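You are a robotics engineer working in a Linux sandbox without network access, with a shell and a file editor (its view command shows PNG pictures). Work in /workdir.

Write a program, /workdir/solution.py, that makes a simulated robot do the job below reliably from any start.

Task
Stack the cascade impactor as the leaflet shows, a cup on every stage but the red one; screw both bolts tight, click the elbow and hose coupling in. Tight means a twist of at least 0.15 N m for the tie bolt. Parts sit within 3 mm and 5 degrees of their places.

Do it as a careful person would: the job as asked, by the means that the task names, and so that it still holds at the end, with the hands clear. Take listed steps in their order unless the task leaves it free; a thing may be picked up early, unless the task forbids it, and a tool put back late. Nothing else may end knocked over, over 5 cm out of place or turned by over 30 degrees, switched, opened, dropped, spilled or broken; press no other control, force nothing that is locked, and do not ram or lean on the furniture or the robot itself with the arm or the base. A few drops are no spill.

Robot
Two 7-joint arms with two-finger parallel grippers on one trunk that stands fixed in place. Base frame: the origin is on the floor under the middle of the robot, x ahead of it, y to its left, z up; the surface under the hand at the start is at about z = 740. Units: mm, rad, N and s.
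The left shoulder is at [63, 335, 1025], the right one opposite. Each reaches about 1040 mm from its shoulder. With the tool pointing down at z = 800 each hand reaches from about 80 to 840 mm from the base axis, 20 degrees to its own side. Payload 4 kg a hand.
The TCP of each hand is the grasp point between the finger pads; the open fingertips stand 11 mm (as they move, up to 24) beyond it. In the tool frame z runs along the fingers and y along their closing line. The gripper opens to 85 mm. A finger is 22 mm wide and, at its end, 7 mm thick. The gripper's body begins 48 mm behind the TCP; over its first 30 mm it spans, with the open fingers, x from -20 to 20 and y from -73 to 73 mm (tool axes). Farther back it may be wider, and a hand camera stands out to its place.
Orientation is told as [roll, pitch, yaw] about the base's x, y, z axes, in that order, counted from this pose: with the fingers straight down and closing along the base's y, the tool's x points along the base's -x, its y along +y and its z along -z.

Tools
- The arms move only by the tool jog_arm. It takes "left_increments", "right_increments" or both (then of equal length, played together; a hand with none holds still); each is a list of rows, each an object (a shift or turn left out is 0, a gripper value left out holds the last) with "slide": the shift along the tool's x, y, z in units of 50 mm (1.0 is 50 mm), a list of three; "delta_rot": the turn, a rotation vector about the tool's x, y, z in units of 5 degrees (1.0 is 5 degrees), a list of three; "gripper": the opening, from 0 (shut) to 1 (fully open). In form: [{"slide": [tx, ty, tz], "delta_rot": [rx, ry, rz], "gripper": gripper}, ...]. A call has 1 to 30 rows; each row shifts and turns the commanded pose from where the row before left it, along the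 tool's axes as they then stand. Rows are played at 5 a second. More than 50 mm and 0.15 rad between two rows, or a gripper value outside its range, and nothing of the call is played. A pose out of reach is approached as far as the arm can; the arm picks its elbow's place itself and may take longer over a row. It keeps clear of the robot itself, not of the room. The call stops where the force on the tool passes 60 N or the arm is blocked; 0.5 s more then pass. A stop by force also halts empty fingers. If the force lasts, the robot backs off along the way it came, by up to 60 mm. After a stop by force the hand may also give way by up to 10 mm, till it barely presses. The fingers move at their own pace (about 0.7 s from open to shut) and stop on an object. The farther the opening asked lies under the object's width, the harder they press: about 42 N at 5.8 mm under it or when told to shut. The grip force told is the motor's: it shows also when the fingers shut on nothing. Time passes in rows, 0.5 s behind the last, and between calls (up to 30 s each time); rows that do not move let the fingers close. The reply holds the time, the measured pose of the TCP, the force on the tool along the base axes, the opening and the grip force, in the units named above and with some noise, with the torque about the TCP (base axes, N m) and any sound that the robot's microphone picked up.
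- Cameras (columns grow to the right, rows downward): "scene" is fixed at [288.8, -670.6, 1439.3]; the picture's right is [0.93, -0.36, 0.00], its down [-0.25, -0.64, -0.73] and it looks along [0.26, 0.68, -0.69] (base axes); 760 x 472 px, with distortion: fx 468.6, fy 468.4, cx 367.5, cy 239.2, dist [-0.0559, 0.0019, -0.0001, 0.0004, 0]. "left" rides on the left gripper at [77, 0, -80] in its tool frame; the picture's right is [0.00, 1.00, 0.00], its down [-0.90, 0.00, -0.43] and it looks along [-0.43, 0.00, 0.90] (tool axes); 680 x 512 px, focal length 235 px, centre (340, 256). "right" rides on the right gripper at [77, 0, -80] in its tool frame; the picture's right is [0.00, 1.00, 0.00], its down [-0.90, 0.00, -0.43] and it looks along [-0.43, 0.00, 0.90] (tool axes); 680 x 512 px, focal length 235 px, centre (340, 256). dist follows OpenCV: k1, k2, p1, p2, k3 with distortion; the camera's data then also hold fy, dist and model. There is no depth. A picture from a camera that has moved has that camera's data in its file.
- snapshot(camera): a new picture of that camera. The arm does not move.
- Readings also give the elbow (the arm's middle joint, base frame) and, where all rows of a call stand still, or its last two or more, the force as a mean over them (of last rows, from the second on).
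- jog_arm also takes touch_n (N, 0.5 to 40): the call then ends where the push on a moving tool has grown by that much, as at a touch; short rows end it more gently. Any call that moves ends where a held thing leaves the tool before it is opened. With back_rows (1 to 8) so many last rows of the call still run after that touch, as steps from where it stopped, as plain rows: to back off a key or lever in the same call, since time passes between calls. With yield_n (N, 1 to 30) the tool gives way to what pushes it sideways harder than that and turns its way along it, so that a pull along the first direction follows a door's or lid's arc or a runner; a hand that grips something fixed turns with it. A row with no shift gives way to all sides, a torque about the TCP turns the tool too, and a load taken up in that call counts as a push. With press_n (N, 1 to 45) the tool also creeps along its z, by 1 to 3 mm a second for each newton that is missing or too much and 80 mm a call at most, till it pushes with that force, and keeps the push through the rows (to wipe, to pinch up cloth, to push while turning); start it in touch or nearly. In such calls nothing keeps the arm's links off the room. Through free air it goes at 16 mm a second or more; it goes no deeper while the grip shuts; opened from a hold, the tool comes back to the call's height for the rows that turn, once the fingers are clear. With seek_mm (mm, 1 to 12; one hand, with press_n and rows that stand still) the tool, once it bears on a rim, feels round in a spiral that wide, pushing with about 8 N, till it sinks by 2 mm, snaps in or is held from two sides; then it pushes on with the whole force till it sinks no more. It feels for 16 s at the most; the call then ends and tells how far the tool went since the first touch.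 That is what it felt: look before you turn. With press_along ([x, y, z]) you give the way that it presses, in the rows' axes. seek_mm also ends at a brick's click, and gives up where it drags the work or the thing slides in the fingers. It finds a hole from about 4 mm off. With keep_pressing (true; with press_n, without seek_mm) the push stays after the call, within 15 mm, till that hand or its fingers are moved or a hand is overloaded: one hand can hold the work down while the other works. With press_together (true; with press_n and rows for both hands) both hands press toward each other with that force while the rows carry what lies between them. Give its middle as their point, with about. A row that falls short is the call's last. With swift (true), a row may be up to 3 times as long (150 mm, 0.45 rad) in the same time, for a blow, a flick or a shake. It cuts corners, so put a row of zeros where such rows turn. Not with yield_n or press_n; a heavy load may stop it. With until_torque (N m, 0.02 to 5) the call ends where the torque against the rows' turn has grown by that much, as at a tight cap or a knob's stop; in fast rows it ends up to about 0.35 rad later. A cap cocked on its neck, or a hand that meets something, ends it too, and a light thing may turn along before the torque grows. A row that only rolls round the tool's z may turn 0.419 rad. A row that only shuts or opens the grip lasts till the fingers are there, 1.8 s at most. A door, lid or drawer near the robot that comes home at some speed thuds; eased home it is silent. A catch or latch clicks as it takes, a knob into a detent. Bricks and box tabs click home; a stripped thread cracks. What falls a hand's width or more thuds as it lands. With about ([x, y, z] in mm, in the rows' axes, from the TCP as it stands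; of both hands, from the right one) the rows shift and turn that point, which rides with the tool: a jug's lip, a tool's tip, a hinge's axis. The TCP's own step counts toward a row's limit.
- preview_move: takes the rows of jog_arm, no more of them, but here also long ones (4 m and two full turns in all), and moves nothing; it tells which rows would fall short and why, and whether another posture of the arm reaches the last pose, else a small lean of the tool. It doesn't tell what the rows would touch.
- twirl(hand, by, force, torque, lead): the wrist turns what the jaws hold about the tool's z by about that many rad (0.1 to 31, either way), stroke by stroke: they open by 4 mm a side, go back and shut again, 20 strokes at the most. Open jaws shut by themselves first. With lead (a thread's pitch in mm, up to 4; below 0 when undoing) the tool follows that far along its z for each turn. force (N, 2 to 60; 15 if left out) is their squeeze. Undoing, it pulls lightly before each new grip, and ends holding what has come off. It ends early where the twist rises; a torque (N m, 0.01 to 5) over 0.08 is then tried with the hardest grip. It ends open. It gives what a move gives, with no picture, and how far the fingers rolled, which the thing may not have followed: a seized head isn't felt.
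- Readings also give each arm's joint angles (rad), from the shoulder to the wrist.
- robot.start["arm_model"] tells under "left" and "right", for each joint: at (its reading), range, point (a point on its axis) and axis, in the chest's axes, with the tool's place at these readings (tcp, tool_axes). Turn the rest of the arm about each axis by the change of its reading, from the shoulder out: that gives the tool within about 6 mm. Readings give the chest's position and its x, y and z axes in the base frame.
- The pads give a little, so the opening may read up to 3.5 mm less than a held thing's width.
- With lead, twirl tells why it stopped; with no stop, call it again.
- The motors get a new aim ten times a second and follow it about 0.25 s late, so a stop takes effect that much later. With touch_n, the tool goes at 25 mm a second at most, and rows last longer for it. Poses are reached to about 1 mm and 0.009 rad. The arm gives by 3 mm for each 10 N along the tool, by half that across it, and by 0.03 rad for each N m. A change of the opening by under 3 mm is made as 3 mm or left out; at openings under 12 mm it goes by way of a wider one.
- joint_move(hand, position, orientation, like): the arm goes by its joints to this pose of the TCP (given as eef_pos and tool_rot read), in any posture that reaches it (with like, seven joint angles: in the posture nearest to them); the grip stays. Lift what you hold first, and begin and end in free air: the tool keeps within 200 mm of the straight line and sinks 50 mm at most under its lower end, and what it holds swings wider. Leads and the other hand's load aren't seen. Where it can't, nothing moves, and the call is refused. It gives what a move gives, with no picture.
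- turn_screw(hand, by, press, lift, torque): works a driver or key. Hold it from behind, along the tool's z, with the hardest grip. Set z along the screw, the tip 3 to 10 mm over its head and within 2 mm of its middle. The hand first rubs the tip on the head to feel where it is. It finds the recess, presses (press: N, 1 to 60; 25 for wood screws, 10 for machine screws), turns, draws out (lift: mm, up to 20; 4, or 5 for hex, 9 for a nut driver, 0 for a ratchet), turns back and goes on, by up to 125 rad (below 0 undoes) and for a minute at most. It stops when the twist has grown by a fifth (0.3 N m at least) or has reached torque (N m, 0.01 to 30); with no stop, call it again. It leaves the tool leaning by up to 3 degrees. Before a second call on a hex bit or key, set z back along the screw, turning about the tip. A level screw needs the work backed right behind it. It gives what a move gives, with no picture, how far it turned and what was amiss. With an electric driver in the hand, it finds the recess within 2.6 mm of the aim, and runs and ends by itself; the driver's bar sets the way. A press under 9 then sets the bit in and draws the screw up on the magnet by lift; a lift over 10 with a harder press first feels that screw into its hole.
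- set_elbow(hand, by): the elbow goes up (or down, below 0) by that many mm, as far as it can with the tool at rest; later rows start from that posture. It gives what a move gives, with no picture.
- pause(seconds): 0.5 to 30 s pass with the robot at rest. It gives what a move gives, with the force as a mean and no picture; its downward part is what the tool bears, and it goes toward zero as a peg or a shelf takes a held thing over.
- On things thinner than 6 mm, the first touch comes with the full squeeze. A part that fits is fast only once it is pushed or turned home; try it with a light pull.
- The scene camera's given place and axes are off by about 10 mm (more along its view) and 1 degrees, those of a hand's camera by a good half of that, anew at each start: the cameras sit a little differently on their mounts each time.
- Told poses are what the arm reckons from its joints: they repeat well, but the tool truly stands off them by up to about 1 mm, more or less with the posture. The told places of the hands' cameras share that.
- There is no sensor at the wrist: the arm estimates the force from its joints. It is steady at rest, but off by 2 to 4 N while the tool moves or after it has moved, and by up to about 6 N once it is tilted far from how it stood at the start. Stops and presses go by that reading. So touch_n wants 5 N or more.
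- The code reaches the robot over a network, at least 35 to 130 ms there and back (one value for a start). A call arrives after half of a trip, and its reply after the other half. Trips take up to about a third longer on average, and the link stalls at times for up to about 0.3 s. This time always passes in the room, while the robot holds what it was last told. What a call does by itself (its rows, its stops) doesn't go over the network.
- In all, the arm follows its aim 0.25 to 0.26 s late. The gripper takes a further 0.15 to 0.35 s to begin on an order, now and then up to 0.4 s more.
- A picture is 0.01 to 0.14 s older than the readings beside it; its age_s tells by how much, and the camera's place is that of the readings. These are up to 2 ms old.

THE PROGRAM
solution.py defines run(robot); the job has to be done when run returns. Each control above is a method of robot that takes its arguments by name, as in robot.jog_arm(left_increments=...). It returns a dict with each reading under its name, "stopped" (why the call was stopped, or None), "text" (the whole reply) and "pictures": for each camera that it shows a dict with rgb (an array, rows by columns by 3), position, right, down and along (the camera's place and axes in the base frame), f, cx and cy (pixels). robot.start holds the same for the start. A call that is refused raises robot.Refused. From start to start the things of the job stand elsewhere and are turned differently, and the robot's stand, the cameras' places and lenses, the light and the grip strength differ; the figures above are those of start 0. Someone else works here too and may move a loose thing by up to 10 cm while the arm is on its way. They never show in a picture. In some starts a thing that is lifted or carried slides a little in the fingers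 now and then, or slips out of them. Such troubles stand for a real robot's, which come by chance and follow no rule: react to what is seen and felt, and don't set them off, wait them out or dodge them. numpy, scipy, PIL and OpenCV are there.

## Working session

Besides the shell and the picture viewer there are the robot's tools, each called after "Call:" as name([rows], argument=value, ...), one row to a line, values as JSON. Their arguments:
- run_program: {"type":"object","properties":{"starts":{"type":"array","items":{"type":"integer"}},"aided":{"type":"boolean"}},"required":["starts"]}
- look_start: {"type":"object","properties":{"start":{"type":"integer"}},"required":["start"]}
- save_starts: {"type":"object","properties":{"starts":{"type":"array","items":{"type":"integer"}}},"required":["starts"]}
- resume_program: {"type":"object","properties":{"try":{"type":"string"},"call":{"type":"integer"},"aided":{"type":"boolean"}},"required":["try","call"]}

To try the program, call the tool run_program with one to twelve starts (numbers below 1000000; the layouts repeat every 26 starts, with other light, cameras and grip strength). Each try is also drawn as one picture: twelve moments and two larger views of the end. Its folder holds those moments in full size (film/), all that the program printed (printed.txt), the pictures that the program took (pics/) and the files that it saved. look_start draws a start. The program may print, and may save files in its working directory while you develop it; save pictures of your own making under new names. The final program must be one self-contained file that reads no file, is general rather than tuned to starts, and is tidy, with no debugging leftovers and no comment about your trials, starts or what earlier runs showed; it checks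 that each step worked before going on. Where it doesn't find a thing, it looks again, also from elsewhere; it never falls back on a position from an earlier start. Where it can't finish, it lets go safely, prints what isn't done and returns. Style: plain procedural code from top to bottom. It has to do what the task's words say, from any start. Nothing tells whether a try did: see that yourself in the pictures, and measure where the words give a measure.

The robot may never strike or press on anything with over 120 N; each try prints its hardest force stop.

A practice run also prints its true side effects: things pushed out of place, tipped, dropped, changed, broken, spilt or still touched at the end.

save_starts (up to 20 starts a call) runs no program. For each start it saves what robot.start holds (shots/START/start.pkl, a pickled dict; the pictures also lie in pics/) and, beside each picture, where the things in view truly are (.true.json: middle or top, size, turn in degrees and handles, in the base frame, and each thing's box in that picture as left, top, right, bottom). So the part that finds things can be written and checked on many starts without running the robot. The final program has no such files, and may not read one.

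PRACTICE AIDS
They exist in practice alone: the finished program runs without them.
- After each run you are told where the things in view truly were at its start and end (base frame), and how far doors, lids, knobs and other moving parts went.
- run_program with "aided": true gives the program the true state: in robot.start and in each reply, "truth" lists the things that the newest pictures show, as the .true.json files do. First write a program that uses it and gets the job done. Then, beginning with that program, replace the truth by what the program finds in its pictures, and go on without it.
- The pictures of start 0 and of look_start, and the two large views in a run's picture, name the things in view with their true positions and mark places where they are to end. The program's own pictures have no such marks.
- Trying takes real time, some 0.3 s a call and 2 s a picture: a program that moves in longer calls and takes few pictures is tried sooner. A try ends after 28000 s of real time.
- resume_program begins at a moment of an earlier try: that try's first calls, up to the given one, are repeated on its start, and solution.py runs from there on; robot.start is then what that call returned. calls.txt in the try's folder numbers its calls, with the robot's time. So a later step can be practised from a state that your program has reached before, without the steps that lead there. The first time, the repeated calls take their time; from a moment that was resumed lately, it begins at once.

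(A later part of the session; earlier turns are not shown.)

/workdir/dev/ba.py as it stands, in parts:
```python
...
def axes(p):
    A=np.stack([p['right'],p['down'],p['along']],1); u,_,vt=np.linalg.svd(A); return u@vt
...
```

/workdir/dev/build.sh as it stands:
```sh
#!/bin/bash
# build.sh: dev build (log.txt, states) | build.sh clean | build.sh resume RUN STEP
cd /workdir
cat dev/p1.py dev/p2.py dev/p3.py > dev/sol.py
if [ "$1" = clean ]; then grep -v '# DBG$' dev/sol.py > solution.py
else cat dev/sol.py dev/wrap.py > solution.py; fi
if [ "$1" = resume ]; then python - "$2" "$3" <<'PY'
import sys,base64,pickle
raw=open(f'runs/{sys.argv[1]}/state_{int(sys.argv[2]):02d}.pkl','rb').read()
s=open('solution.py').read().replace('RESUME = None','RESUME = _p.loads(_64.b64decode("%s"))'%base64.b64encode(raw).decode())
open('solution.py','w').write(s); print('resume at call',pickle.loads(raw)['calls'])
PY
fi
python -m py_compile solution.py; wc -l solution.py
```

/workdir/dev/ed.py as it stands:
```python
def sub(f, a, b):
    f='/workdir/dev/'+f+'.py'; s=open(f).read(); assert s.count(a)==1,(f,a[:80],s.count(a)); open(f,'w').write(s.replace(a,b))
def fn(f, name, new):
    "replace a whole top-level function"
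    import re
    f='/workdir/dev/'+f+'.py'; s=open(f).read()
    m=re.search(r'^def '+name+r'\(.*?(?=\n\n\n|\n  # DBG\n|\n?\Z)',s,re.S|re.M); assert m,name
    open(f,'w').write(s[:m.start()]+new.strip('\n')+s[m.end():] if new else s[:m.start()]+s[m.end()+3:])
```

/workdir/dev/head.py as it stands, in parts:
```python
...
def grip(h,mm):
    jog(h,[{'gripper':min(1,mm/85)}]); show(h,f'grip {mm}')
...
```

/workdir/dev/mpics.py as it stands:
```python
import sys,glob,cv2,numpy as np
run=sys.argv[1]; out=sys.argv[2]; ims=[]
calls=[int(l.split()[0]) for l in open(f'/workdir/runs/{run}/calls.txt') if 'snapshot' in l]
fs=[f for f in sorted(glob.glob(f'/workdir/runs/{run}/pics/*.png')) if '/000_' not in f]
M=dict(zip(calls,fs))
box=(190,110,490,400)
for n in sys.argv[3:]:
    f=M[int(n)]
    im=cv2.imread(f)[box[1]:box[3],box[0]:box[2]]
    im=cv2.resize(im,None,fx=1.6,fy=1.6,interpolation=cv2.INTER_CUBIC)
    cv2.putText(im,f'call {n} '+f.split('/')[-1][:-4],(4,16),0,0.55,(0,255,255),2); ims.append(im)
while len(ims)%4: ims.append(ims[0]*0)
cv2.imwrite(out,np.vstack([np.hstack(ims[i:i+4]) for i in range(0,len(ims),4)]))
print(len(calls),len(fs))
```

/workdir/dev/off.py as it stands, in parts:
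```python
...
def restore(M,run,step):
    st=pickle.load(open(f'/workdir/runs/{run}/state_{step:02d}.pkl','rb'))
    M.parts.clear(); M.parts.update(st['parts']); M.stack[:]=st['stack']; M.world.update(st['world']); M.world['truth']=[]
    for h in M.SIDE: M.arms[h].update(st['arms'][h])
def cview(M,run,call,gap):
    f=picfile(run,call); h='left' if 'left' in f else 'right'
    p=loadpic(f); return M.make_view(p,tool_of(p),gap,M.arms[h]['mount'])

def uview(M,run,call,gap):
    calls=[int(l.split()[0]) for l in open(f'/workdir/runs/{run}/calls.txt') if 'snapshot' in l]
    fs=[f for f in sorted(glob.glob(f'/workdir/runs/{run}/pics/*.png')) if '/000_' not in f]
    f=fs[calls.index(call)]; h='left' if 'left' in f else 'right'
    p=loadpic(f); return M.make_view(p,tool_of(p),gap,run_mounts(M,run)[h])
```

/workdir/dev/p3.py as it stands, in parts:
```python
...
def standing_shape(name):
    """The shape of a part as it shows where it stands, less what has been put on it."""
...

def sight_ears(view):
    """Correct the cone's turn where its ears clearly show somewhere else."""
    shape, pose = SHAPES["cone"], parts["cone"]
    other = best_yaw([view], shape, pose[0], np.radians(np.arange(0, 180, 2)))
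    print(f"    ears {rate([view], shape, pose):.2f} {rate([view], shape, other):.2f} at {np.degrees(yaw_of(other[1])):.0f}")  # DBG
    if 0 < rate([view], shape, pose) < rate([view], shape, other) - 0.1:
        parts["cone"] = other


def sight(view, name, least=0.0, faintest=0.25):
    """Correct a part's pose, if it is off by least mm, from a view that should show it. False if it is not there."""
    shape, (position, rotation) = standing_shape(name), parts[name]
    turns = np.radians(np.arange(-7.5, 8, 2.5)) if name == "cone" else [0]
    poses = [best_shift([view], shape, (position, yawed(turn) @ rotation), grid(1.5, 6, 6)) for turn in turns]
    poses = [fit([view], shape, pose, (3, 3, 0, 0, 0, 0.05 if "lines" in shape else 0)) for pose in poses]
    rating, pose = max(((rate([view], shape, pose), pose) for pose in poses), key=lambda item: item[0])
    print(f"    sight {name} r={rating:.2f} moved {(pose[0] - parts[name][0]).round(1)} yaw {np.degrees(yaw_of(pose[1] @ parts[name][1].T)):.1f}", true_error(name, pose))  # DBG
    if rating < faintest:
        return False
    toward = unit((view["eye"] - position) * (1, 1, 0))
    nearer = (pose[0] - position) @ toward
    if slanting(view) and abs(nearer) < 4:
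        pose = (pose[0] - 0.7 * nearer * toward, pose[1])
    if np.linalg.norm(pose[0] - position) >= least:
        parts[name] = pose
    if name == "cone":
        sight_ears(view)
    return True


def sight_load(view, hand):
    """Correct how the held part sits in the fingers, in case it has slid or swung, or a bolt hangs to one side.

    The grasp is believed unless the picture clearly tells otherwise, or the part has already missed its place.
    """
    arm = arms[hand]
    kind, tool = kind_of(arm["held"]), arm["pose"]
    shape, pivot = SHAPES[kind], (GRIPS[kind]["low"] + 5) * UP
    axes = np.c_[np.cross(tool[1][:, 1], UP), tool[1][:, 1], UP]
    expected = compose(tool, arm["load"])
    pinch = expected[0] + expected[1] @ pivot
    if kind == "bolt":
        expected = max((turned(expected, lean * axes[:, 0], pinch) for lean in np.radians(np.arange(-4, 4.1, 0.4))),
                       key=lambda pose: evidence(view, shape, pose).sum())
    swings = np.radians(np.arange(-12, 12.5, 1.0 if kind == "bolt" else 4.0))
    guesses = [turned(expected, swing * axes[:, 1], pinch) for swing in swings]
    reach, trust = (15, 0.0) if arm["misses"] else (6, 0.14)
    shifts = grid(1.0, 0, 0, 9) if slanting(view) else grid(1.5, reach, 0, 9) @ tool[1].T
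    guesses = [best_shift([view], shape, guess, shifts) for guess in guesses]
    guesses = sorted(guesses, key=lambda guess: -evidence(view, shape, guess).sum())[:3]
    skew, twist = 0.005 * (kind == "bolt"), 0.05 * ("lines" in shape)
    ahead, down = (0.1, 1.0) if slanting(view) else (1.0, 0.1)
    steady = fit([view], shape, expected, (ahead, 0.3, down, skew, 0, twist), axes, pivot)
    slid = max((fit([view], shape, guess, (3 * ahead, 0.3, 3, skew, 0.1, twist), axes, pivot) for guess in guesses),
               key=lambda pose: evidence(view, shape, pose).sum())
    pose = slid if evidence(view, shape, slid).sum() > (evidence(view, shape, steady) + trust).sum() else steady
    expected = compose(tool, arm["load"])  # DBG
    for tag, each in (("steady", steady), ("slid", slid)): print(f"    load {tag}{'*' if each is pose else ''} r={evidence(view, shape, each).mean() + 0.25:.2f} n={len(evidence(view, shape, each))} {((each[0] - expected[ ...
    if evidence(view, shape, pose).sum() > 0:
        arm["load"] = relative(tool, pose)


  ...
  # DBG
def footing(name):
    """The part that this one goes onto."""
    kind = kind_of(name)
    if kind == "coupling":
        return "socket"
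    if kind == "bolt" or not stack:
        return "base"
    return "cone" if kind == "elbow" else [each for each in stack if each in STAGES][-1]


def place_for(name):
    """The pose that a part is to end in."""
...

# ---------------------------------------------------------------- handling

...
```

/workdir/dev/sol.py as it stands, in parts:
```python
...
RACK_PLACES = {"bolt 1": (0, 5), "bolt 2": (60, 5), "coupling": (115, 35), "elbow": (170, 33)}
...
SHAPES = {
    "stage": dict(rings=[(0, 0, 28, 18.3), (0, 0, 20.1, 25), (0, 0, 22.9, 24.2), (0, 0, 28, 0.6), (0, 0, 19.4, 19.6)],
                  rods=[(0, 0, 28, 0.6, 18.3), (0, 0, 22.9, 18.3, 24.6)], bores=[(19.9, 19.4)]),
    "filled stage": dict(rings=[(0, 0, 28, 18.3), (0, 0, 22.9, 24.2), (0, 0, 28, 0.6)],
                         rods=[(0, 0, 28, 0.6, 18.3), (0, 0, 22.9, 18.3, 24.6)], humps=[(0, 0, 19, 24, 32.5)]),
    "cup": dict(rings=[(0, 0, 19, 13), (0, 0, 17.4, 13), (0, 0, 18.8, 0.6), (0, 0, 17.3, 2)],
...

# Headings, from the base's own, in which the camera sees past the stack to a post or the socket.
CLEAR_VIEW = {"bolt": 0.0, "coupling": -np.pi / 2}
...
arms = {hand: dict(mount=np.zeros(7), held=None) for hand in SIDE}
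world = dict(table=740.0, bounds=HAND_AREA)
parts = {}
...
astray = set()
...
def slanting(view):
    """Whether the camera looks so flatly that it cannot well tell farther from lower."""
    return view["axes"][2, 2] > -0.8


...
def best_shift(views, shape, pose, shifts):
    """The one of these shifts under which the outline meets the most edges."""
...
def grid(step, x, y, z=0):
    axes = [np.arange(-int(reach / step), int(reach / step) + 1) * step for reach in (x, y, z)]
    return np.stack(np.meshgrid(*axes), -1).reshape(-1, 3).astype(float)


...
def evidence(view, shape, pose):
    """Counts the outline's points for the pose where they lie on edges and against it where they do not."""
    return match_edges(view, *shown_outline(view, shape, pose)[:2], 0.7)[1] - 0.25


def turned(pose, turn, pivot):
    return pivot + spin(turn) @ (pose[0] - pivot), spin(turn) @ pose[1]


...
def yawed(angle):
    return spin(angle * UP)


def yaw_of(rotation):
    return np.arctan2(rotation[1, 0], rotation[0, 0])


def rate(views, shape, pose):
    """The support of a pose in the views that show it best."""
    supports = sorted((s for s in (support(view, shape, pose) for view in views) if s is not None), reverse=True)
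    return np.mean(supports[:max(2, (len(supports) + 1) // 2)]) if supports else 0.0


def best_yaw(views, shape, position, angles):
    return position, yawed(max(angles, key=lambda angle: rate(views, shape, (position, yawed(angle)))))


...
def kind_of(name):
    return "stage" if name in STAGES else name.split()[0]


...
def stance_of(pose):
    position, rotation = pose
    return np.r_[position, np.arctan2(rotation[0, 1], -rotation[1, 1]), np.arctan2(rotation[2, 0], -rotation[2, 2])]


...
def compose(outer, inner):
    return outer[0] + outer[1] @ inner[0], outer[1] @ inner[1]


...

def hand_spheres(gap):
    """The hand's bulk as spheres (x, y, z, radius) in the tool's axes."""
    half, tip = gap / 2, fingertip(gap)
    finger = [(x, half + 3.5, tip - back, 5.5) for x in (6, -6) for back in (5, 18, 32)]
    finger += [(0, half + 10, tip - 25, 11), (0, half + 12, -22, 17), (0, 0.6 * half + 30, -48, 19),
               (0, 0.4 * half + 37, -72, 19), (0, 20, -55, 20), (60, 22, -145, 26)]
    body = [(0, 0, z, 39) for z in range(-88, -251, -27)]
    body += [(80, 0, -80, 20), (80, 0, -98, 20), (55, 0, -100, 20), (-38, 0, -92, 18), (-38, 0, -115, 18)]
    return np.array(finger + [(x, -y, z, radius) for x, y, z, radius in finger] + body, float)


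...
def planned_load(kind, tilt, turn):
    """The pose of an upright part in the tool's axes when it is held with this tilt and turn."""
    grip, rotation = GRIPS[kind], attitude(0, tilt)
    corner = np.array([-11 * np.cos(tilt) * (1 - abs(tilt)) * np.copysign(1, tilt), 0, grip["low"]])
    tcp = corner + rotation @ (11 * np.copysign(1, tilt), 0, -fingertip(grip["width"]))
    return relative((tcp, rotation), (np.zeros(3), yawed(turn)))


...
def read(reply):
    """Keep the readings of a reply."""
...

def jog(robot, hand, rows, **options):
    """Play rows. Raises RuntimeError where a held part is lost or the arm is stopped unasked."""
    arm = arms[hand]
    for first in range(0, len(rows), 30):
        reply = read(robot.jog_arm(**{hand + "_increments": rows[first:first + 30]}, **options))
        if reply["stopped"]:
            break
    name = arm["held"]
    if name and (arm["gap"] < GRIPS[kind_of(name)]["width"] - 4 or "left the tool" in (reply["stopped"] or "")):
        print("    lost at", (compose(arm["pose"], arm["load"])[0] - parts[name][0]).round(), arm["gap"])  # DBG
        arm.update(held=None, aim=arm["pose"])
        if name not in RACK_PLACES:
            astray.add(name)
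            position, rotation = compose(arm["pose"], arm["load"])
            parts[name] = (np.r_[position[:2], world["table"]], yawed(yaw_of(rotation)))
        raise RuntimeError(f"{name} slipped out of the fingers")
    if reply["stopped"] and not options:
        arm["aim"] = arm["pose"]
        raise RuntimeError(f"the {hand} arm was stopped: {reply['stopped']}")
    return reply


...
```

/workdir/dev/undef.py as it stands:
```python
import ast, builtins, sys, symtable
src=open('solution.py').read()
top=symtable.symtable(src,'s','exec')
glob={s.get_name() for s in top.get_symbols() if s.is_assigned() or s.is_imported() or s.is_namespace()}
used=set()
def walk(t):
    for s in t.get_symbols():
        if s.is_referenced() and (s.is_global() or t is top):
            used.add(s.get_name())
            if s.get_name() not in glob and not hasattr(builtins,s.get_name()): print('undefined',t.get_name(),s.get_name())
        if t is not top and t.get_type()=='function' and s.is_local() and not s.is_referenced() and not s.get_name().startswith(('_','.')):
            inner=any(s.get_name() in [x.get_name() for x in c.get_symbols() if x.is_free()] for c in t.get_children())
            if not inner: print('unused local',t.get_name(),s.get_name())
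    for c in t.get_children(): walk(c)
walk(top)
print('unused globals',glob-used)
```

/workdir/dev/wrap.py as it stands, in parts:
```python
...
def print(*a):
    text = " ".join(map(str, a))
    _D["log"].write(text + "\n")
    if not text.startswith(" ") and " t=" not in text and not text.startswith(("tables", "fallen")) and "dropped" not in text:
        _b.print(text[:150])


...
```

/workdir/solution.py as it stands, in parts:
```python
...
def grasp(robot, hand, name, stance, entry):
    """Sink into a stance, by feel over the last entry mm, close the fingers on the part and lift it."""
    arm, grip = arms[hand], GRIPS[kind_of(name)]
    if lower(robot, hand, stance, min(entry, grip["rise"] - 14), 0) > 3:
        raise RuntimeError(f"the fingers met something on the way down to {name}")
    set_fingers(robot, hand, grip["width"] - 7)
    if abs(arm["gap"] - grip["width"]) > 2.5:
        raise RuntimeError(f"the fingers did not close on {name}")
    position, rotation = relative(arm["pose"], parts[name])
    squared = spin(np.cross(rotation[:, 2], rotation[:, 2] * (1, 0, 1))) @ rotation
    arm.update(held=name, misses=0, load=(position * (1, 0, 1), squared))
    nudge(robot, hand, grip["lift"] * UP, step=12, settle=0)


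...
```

View /workdir/view/a.png

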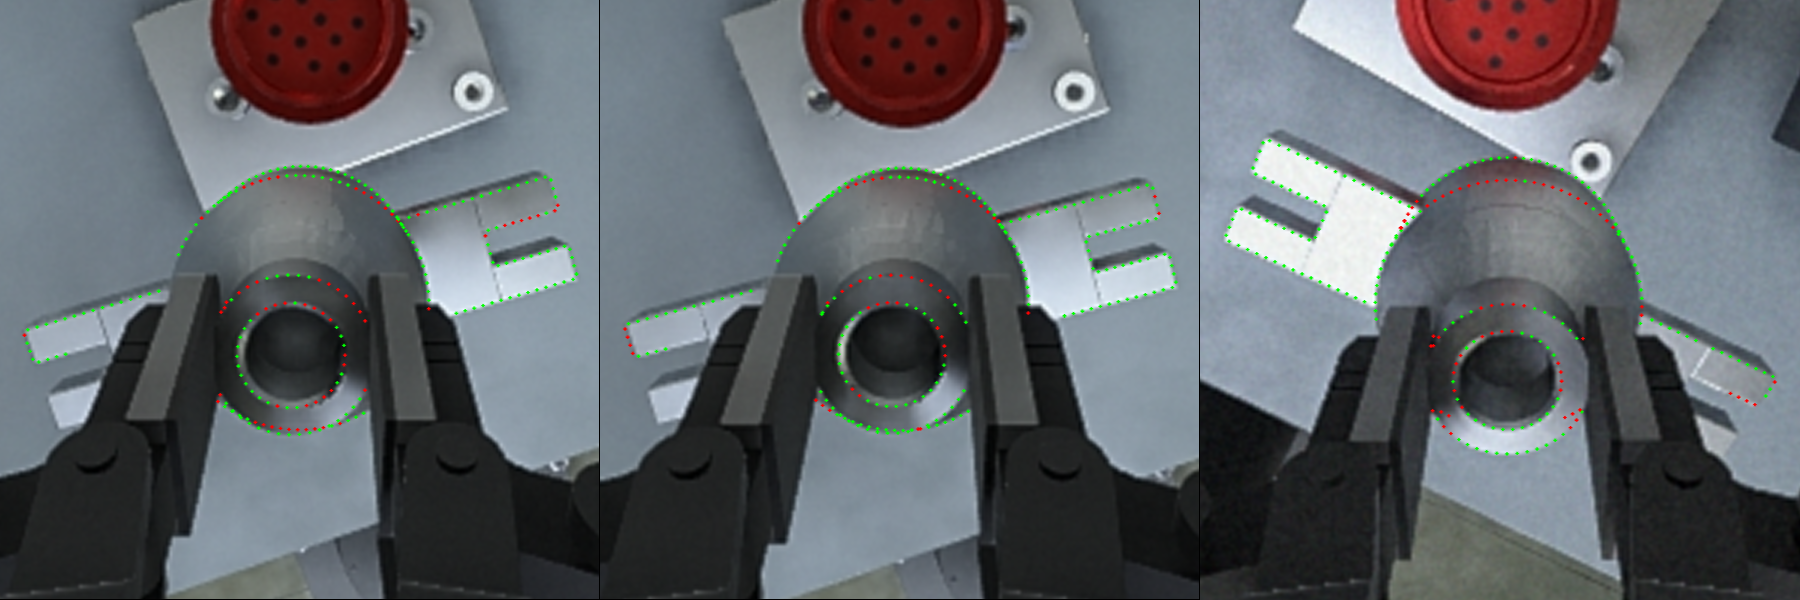

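```bash
cd /workdir; sed -n '20,400p' runs/040_start221/calls.txt | awk '{printf "%s%s ", $1, substr($4,1,1)=="s"?"S":(substr($4,1,4)=="join"?"J":"")}' | fold -w 200; python - <<'EOF'
import glob
run='040_start221'
calls=[int(l.split()[0]) for l in open(f'/workdir/runs/{run}/calls.txt') if 'snapshot' in l]
print([ (a,b-a) for a,b in zip(calls,calls[1:])])
EOF
```

```text
20S 21 22S 23 24S 25 26S 27 28J 29 30S 31 32 33 34 35 36S 37 38 39 40 41 42S 43 44S 45 46 47 48 49 50S 51 52 53 54 55 56S 57 58J 59 60S 61 62 63 64 65 66S 67 68 69 70 71 72 73S 74 75J 76 77S 78 79 80 
81 82 83S 84 85 86 87 88 89S 90 91S 92 93 94 95 96 97S 98 99 100 101 102 103S 104 105J 106 107S 108 109 110 111 112 113 114S 115 116S 117 118S 119 120S 121 122S 123 124S 125 126 127 128 129 130S 131 1
32 133 134 135 136S 137 138J 139 140S 141 142 143 144 145 146S 147 148 149 150 151 152 153S 154 155J 156 157S 158 159 160 161 162 163S 164 165 166 167 168 169S 170 171J 172 173S 174 175 176 177 178 17
9S 180 181 182 183 184 185 186S 187 188S 189 190 191 192 193 194S 195 196 197 198 199 200S 201 202S 203 204 205 206 207 208S 209 210 211 212 213 214S 215 216J 217 218S 219 220 221 222 223 224S 225 226
 227 228 229 230S 231 232J 233 234S 235 236 237 238 239 240S 241 242 243 244 245 246 247S 248 249S 250 251 252 253 254 255S 256 257 258 259 260 261 262S 263 264S 265 266 267 268 269 270S 271 272 273 2
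74 275 276 277S 278 279J 280 281S 282 283 284 285 286 287S 288 289 290 291 292 293 294S 295 296J 297 298S 299 300 301 302 303 304 305 306 307 308 309 310S 311 312 313 314 315 316 317 318 319 320 321 3
22J 323 324S 325 326 327 328 329 330S 331 332 333 334 335 336 337 338 339 340 341 342 343S 344 345 346 347 348 349S 350 351 352 353 354 355 356 357 358 359 360 361 362 363 364J [(10, 2), (12, 2), (14, 2), (16, 4), (20, 2), (22, 2), (24, 2), (26, 4), (30, 6), (36, 6), (42, 2), (44, 6), (50, 6), (56, 4), (60, 6), (66, 7), (73, 4), (77, 6), (83, 6), (89, 2), (91, 6), (97, 6), (103, 4), (107, 7), (114, 2), (116, 2), (118, 2), (120, 2), (122, 2), (124, 6), (130, 6), (136, 4), (140, 6), (146, 7), (153, 4), (157, 6), (163, 6), (169, 4), (173, 6), (179, 7), (186, 2), (188, 6), (194, 6), (200, 2), (202, 6), (208, 6), (214, 4), (218, 6), (224, 6), (230, 4), (234, 6), (240, 7), (247, 2), (249, 6), (255, 7), (262, 2), (264, 6), (270, 7), (277, 4), (281, 6), (287, 7), (294, 4), (298, 12), (310, 14), (324, 6), (330, 13), (343, 6)]
```

```bash
cd /workdir; python dev/mpics.py 040_start221 view/a.png 107 114 116 124; python - <<'EOF'
import cv2; im=cv2.imread('/workdir/view/a.png'); cv2.imwrite('/workdir/view/a.png',cv2.resize(im,None,fx=0.7,fy=0.7))
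EOF
```

```text
68 68
```

View /workdir/view/a.png

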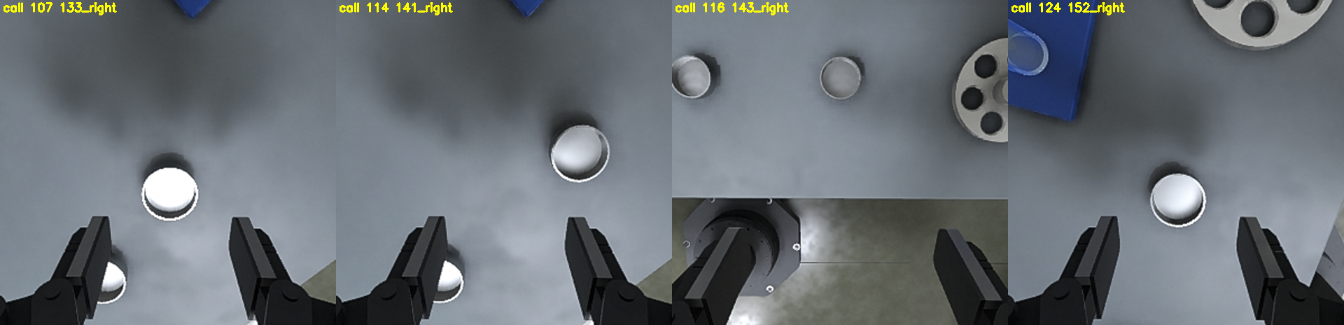

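```bash
cd /workdir/dev; python - <<'EOF'
from ed import *
fn('p3','sight_ears','''
def with_ears(view, pose):
    """The cone's pose, turned to where its ears show if that is clearly somewhere else."""
    shape = SHAPES["cone"]
    other = best_yaw([view], shape, pose[0], np.radians(np.arange(0, 180, 2)))
    print(f"    ears {rate([view], shape, pose):.2f} {rate([view], shape, other):.2f} at {np.degrees(yaw_of(other[1])):.0f}")  # DBG
    return other if 0 < rate([view], shape, pose) < rate([view], shape, other) - 0.1 else pose
''')
sub('p3','''    rating, pose = max(((rate([view], shape, pose), pose) for pose in poses), key=lambda item: item[0])
''','''    pose = max(poses, key=lambda pose: rate([view], shape, pose))
    if name == "cone":
        pose = with_ears(view, pose)
    rating = rate([view], shape, pose)
''')
sub('p3','''    if name == "cone":
        sight_ears(view)
    return True''','''    return True''')
sub('p3','''        sight_ears(view)
        sits''','''        parts["cone"] = with_ears(view, parts["cone"])
        sits''')
sub('p3','''    if kind == "bolt":
        expected = max((turned(expected, lean * axes[:, 0], pinch) for lean in np.radians(np.arange(-4, 4.1, 0.4))),
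                       key=lambda pose: evidence(view, shape, pose).sum())
    swings = np.radians(np.arange(-12, 12.5, 1.0 if kind == "bolt" else 4.0))
    guesses = [turned(expected, swing * axes[:, 1], pinch) for swing in swings]
    reach, trust = (15, 0.0) if arm["misses"] else (6, 0.14)
    shifts = grid(1.0, 0, 0, 9) if slanting(view) else grid(1.5, reach, 0, 9) @ tool[1].T
    guesses = [best_shift([view], shape, guess, shifts) for guess in guesses]
''','''    reach, trust = (15, 0.0) if arm["misses"] else (6, 0.14)
    shifts = grid(1.0, 0, 0, 9) if slanting(view) else grid(1.5, reach, 0, 9) @ tool[1].T
    if kind in PLAY:
        guesses = [turned(expected, share * axes @ np.radians(PLAY[kind]), pinch) for share in np.linspace(-1, 1, 21)]
        expected = max(guesses, key=lambda pose: evidence(view, shape, best_shift([view], shape, pose, shifts)).sum())
    swings = np.radians(np.arange(-12, 12.5, 1.0 if kind == "bolt" else 4.0))
    guesses = [best_shift([view], shape, turned(expected, swing * axes[:, 1], pinch), shifts) for swing in swings]
''')
sub('p3','in case it has slid or swung, or a bolt hangs to one side.','in case it has slid, swung or been turned by their closing.')
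sub('p1','''# Headings, from the base's own''','''# How far the closing fingers may turn a part, in degrees: about the hand's heading, across it, and about the vertical.
PLAY = {"bolt": (4, 0, 0), "cone": (0, 0, 12)}

# Headings, from the base's own''')
sub('p2','''        if name not in RACK_PLACES:
            astray.add(name)
            position, rotation = compose(arm["pose"], arm["load"])
            parts[name] = (np.r_[position[:2], world["table"]], yawed(yaw_of(rotation)))
        raise''','''        note_fall(name, compose(arm["pose"], arm["load"]))
        raise''')
sub('p2','''def jog(robot, hand, rows''','''def note_fall(name, pose):
    """Expect a part that slips at this pose below it: back in the rack, on the stack, or somewhere on the table."""
    if name not in RACK_PLACES:
        goal = place_for(name)[0]
        if np.linalg.norm((pose[0] - goal)[:2]) < 12:
            parts[name] = (goal, yawed(yaw_of(pose[1])))
        else:
            parts[name] = (np.r_[pose[0][:2], world["table"]], yawed(yaw_of(pose[1])))
            astray.add(name)


def jog(robot, hand, rows''')
EOF
python - <<'EOF'
import re
# move footing and place_for ahead of their first use
s3=open('/workdir/dev/p3.py').read(); a=s3.index('def footing(name):'); b=s3.index('# ---------------------------------------------------------------- handling')
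blk=s3[a:b]; s3=s3[:a]+s3[b:]; open('/workdir/dev/p3.py','w').write(s3)
s2=open('/workdir/dev/p2.py').read(); s2=s2.replace('def hand_spheres(gap):',blk+'def hand_spheres(gap):'); open('/workdir/dev/p2.py','w').write(s2)
EOF
./build.sh; grep -n -B6 -A3 "handling$" p3.py | cut -c1-100
cat > t32.py <<'EOF'
from off import *
import sol as M, re
M.world['truth']=[]; M.world['table']=740.
run='040_start220'
for c,tilt,h in ((243,20,'left'),(249,20,'left'),(266,10,'right')):
    v=uview(M,run,c,28); st=M.stance_of(v['tool'])
    M.arms[h].update(held='cone',pose=v['tool'],misses=0,load=M.planned_load('cone',np.radians(tilt),-st[3])); M.sight_load(v,h)
# false positives on the stack
out={'stage':[],'cup':[],'cone':[]}
import builtins; M.print=lambda *a: None
for run in ['039_start204','039_start63','039_start64','038_start62','038_start63','038_start64','038_start204']:
    L=open(f'/workdir/runs/{run}/log.txt').read().split('\n')
    for i,l in enumerate(L):
        m=re.match(r' == step (\d+) (.*) call (\d+)',l)
        if m and 2<=int(m.group(1))<=14 and os.path.exists(f'/workdir/runs/{run}/state_{int(m.group(1)):02d}.pkl'):
            restore(M,run,int(m.group(1))); name=m.group(2)
            v=cview(M,run,int(m.group(3)),67 if name.startswith('cup') or name=='cone' else 49)
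            M.parts[name]=M.place_for(name); M.sight(v,name,faintest=0); out[M.kind_of(name)].append(M.rate([v],M.standing_shape(name),M.parts[name]))
for k in out: print(k,np.sort(out[k]).round(2))
EOF
python t32.py
```

```text
1707 solution.py
193-    centre = pose[0] + pose[1][:, 2] * dict(stage=12.5, cup=6.5, cone=29, bolt=93, elbow=35, cou
194-    near = [t for t in world["truth"] if kind in t["name"] and np.linalg.norm(t["centre"] - cent
195-    near.sort(key=lambda t: np.linalg.norm(t["centre"] - centre))  # DBG
196-    return f"| true err {(centre - near[0]['centre']).round(1)} at {near[0]['centre']} tilt {nea
197-  # DBG
198-  # DBG
199:# ---------------------------------------------------------------- handling
200-
201-def nearest(stances, stance):
202-    return stances[np.abs(stances[:, 3] - stance[3]).argmin()]
    load steady* r=0.60 n=249 [ 0.8 -0.2 -0. ] [ 0.   0.  -3.4] 
    load slid r=0.61 n=249 [ 0.8 -0.2 -0.3] [-0.   0.  -3.5] 
    load steady r=0.42 n=249 [ 0.9 -0.6 -0. ] [ 0.   0.  -4.7] 
    load slid* r=0.65 n=253 [ 2.1 -0.1 -5.2] [ 0.  -0.1 -5. ] 
    load steady* r=0.60 n=252 [-0.7  0.1 -0.1] [0.  0.  3.1] 
    load slid r=0.62 n=256 [-0.5  0.  -1.3] [0.  0.3 3.2] 
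stage [0.26 0.26 0.27 0.27 0.27 0.28 0.28 0.29 0.29 0.29 0.29 0.29 0.3  0.3  0.3  0.31 0.31 0.31 0.31 0.31 0.31 0.31 0.31 0.32 0.32 0.32 0.32 0.33 0.33 0.33 0.33 0.34 0.34 0.34 0.34 0.35 0.36 0.36 0.37
 0.37 0.38 0.4 ]
cup [0.35 0.35 0.35 0.36 0.37 0.37 0.37 0.37 0.37 0.38 0.38 0.38 0.39 0.4  0.43 0.43 0.44 0.44 0.44 0.44 0.44 0.45 0.45 0.45 0.45 0.46 0.46 0.49 0.49 0.49 0.49 0.5  0.5  0.5  0.5  0.5  0.51 0.51 0.51
 0.52 0.52 0.53]
cone [0.12 0.14 0.14 0.16 0.17 0.18 0.18]
```

```bash
cd /workdir/dev; python - <<'EOF'
from ed import *
sub('p3','''    if abs(arm["gap"] - grip["width"]) > 2.5:
''','''    if abs(arm["gap"] - grip["width"]) > 2.5:
        astray.add(name)
''')
EOF
./build.sh clean; cd ..; python dev/undef.py | grep -v "unused local"; awk 'length>120{print FILENAME": "FNR": "length}' solution.py; cp solution.py dev/sol_041_clean.py; dev/build.sh; sed -n '70,90p' dev/wrap.py
```

```text
1598 solution.py
unused globals {'run'}
1708 solution.py
    _D.update(log=open("log.txt", "w", buffering=1), t0=_t.time())
    try:
        _run(_Proxy(robot))
    except Exception:
        print(_tb.format_exc()); _b.print(_tb.format_exc()[-700:])
    _b.print("clock", world["reply"]["clock"], "real", round(_t.time() - _D["t0"]), "cpu", round(_t.process_time()))
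```

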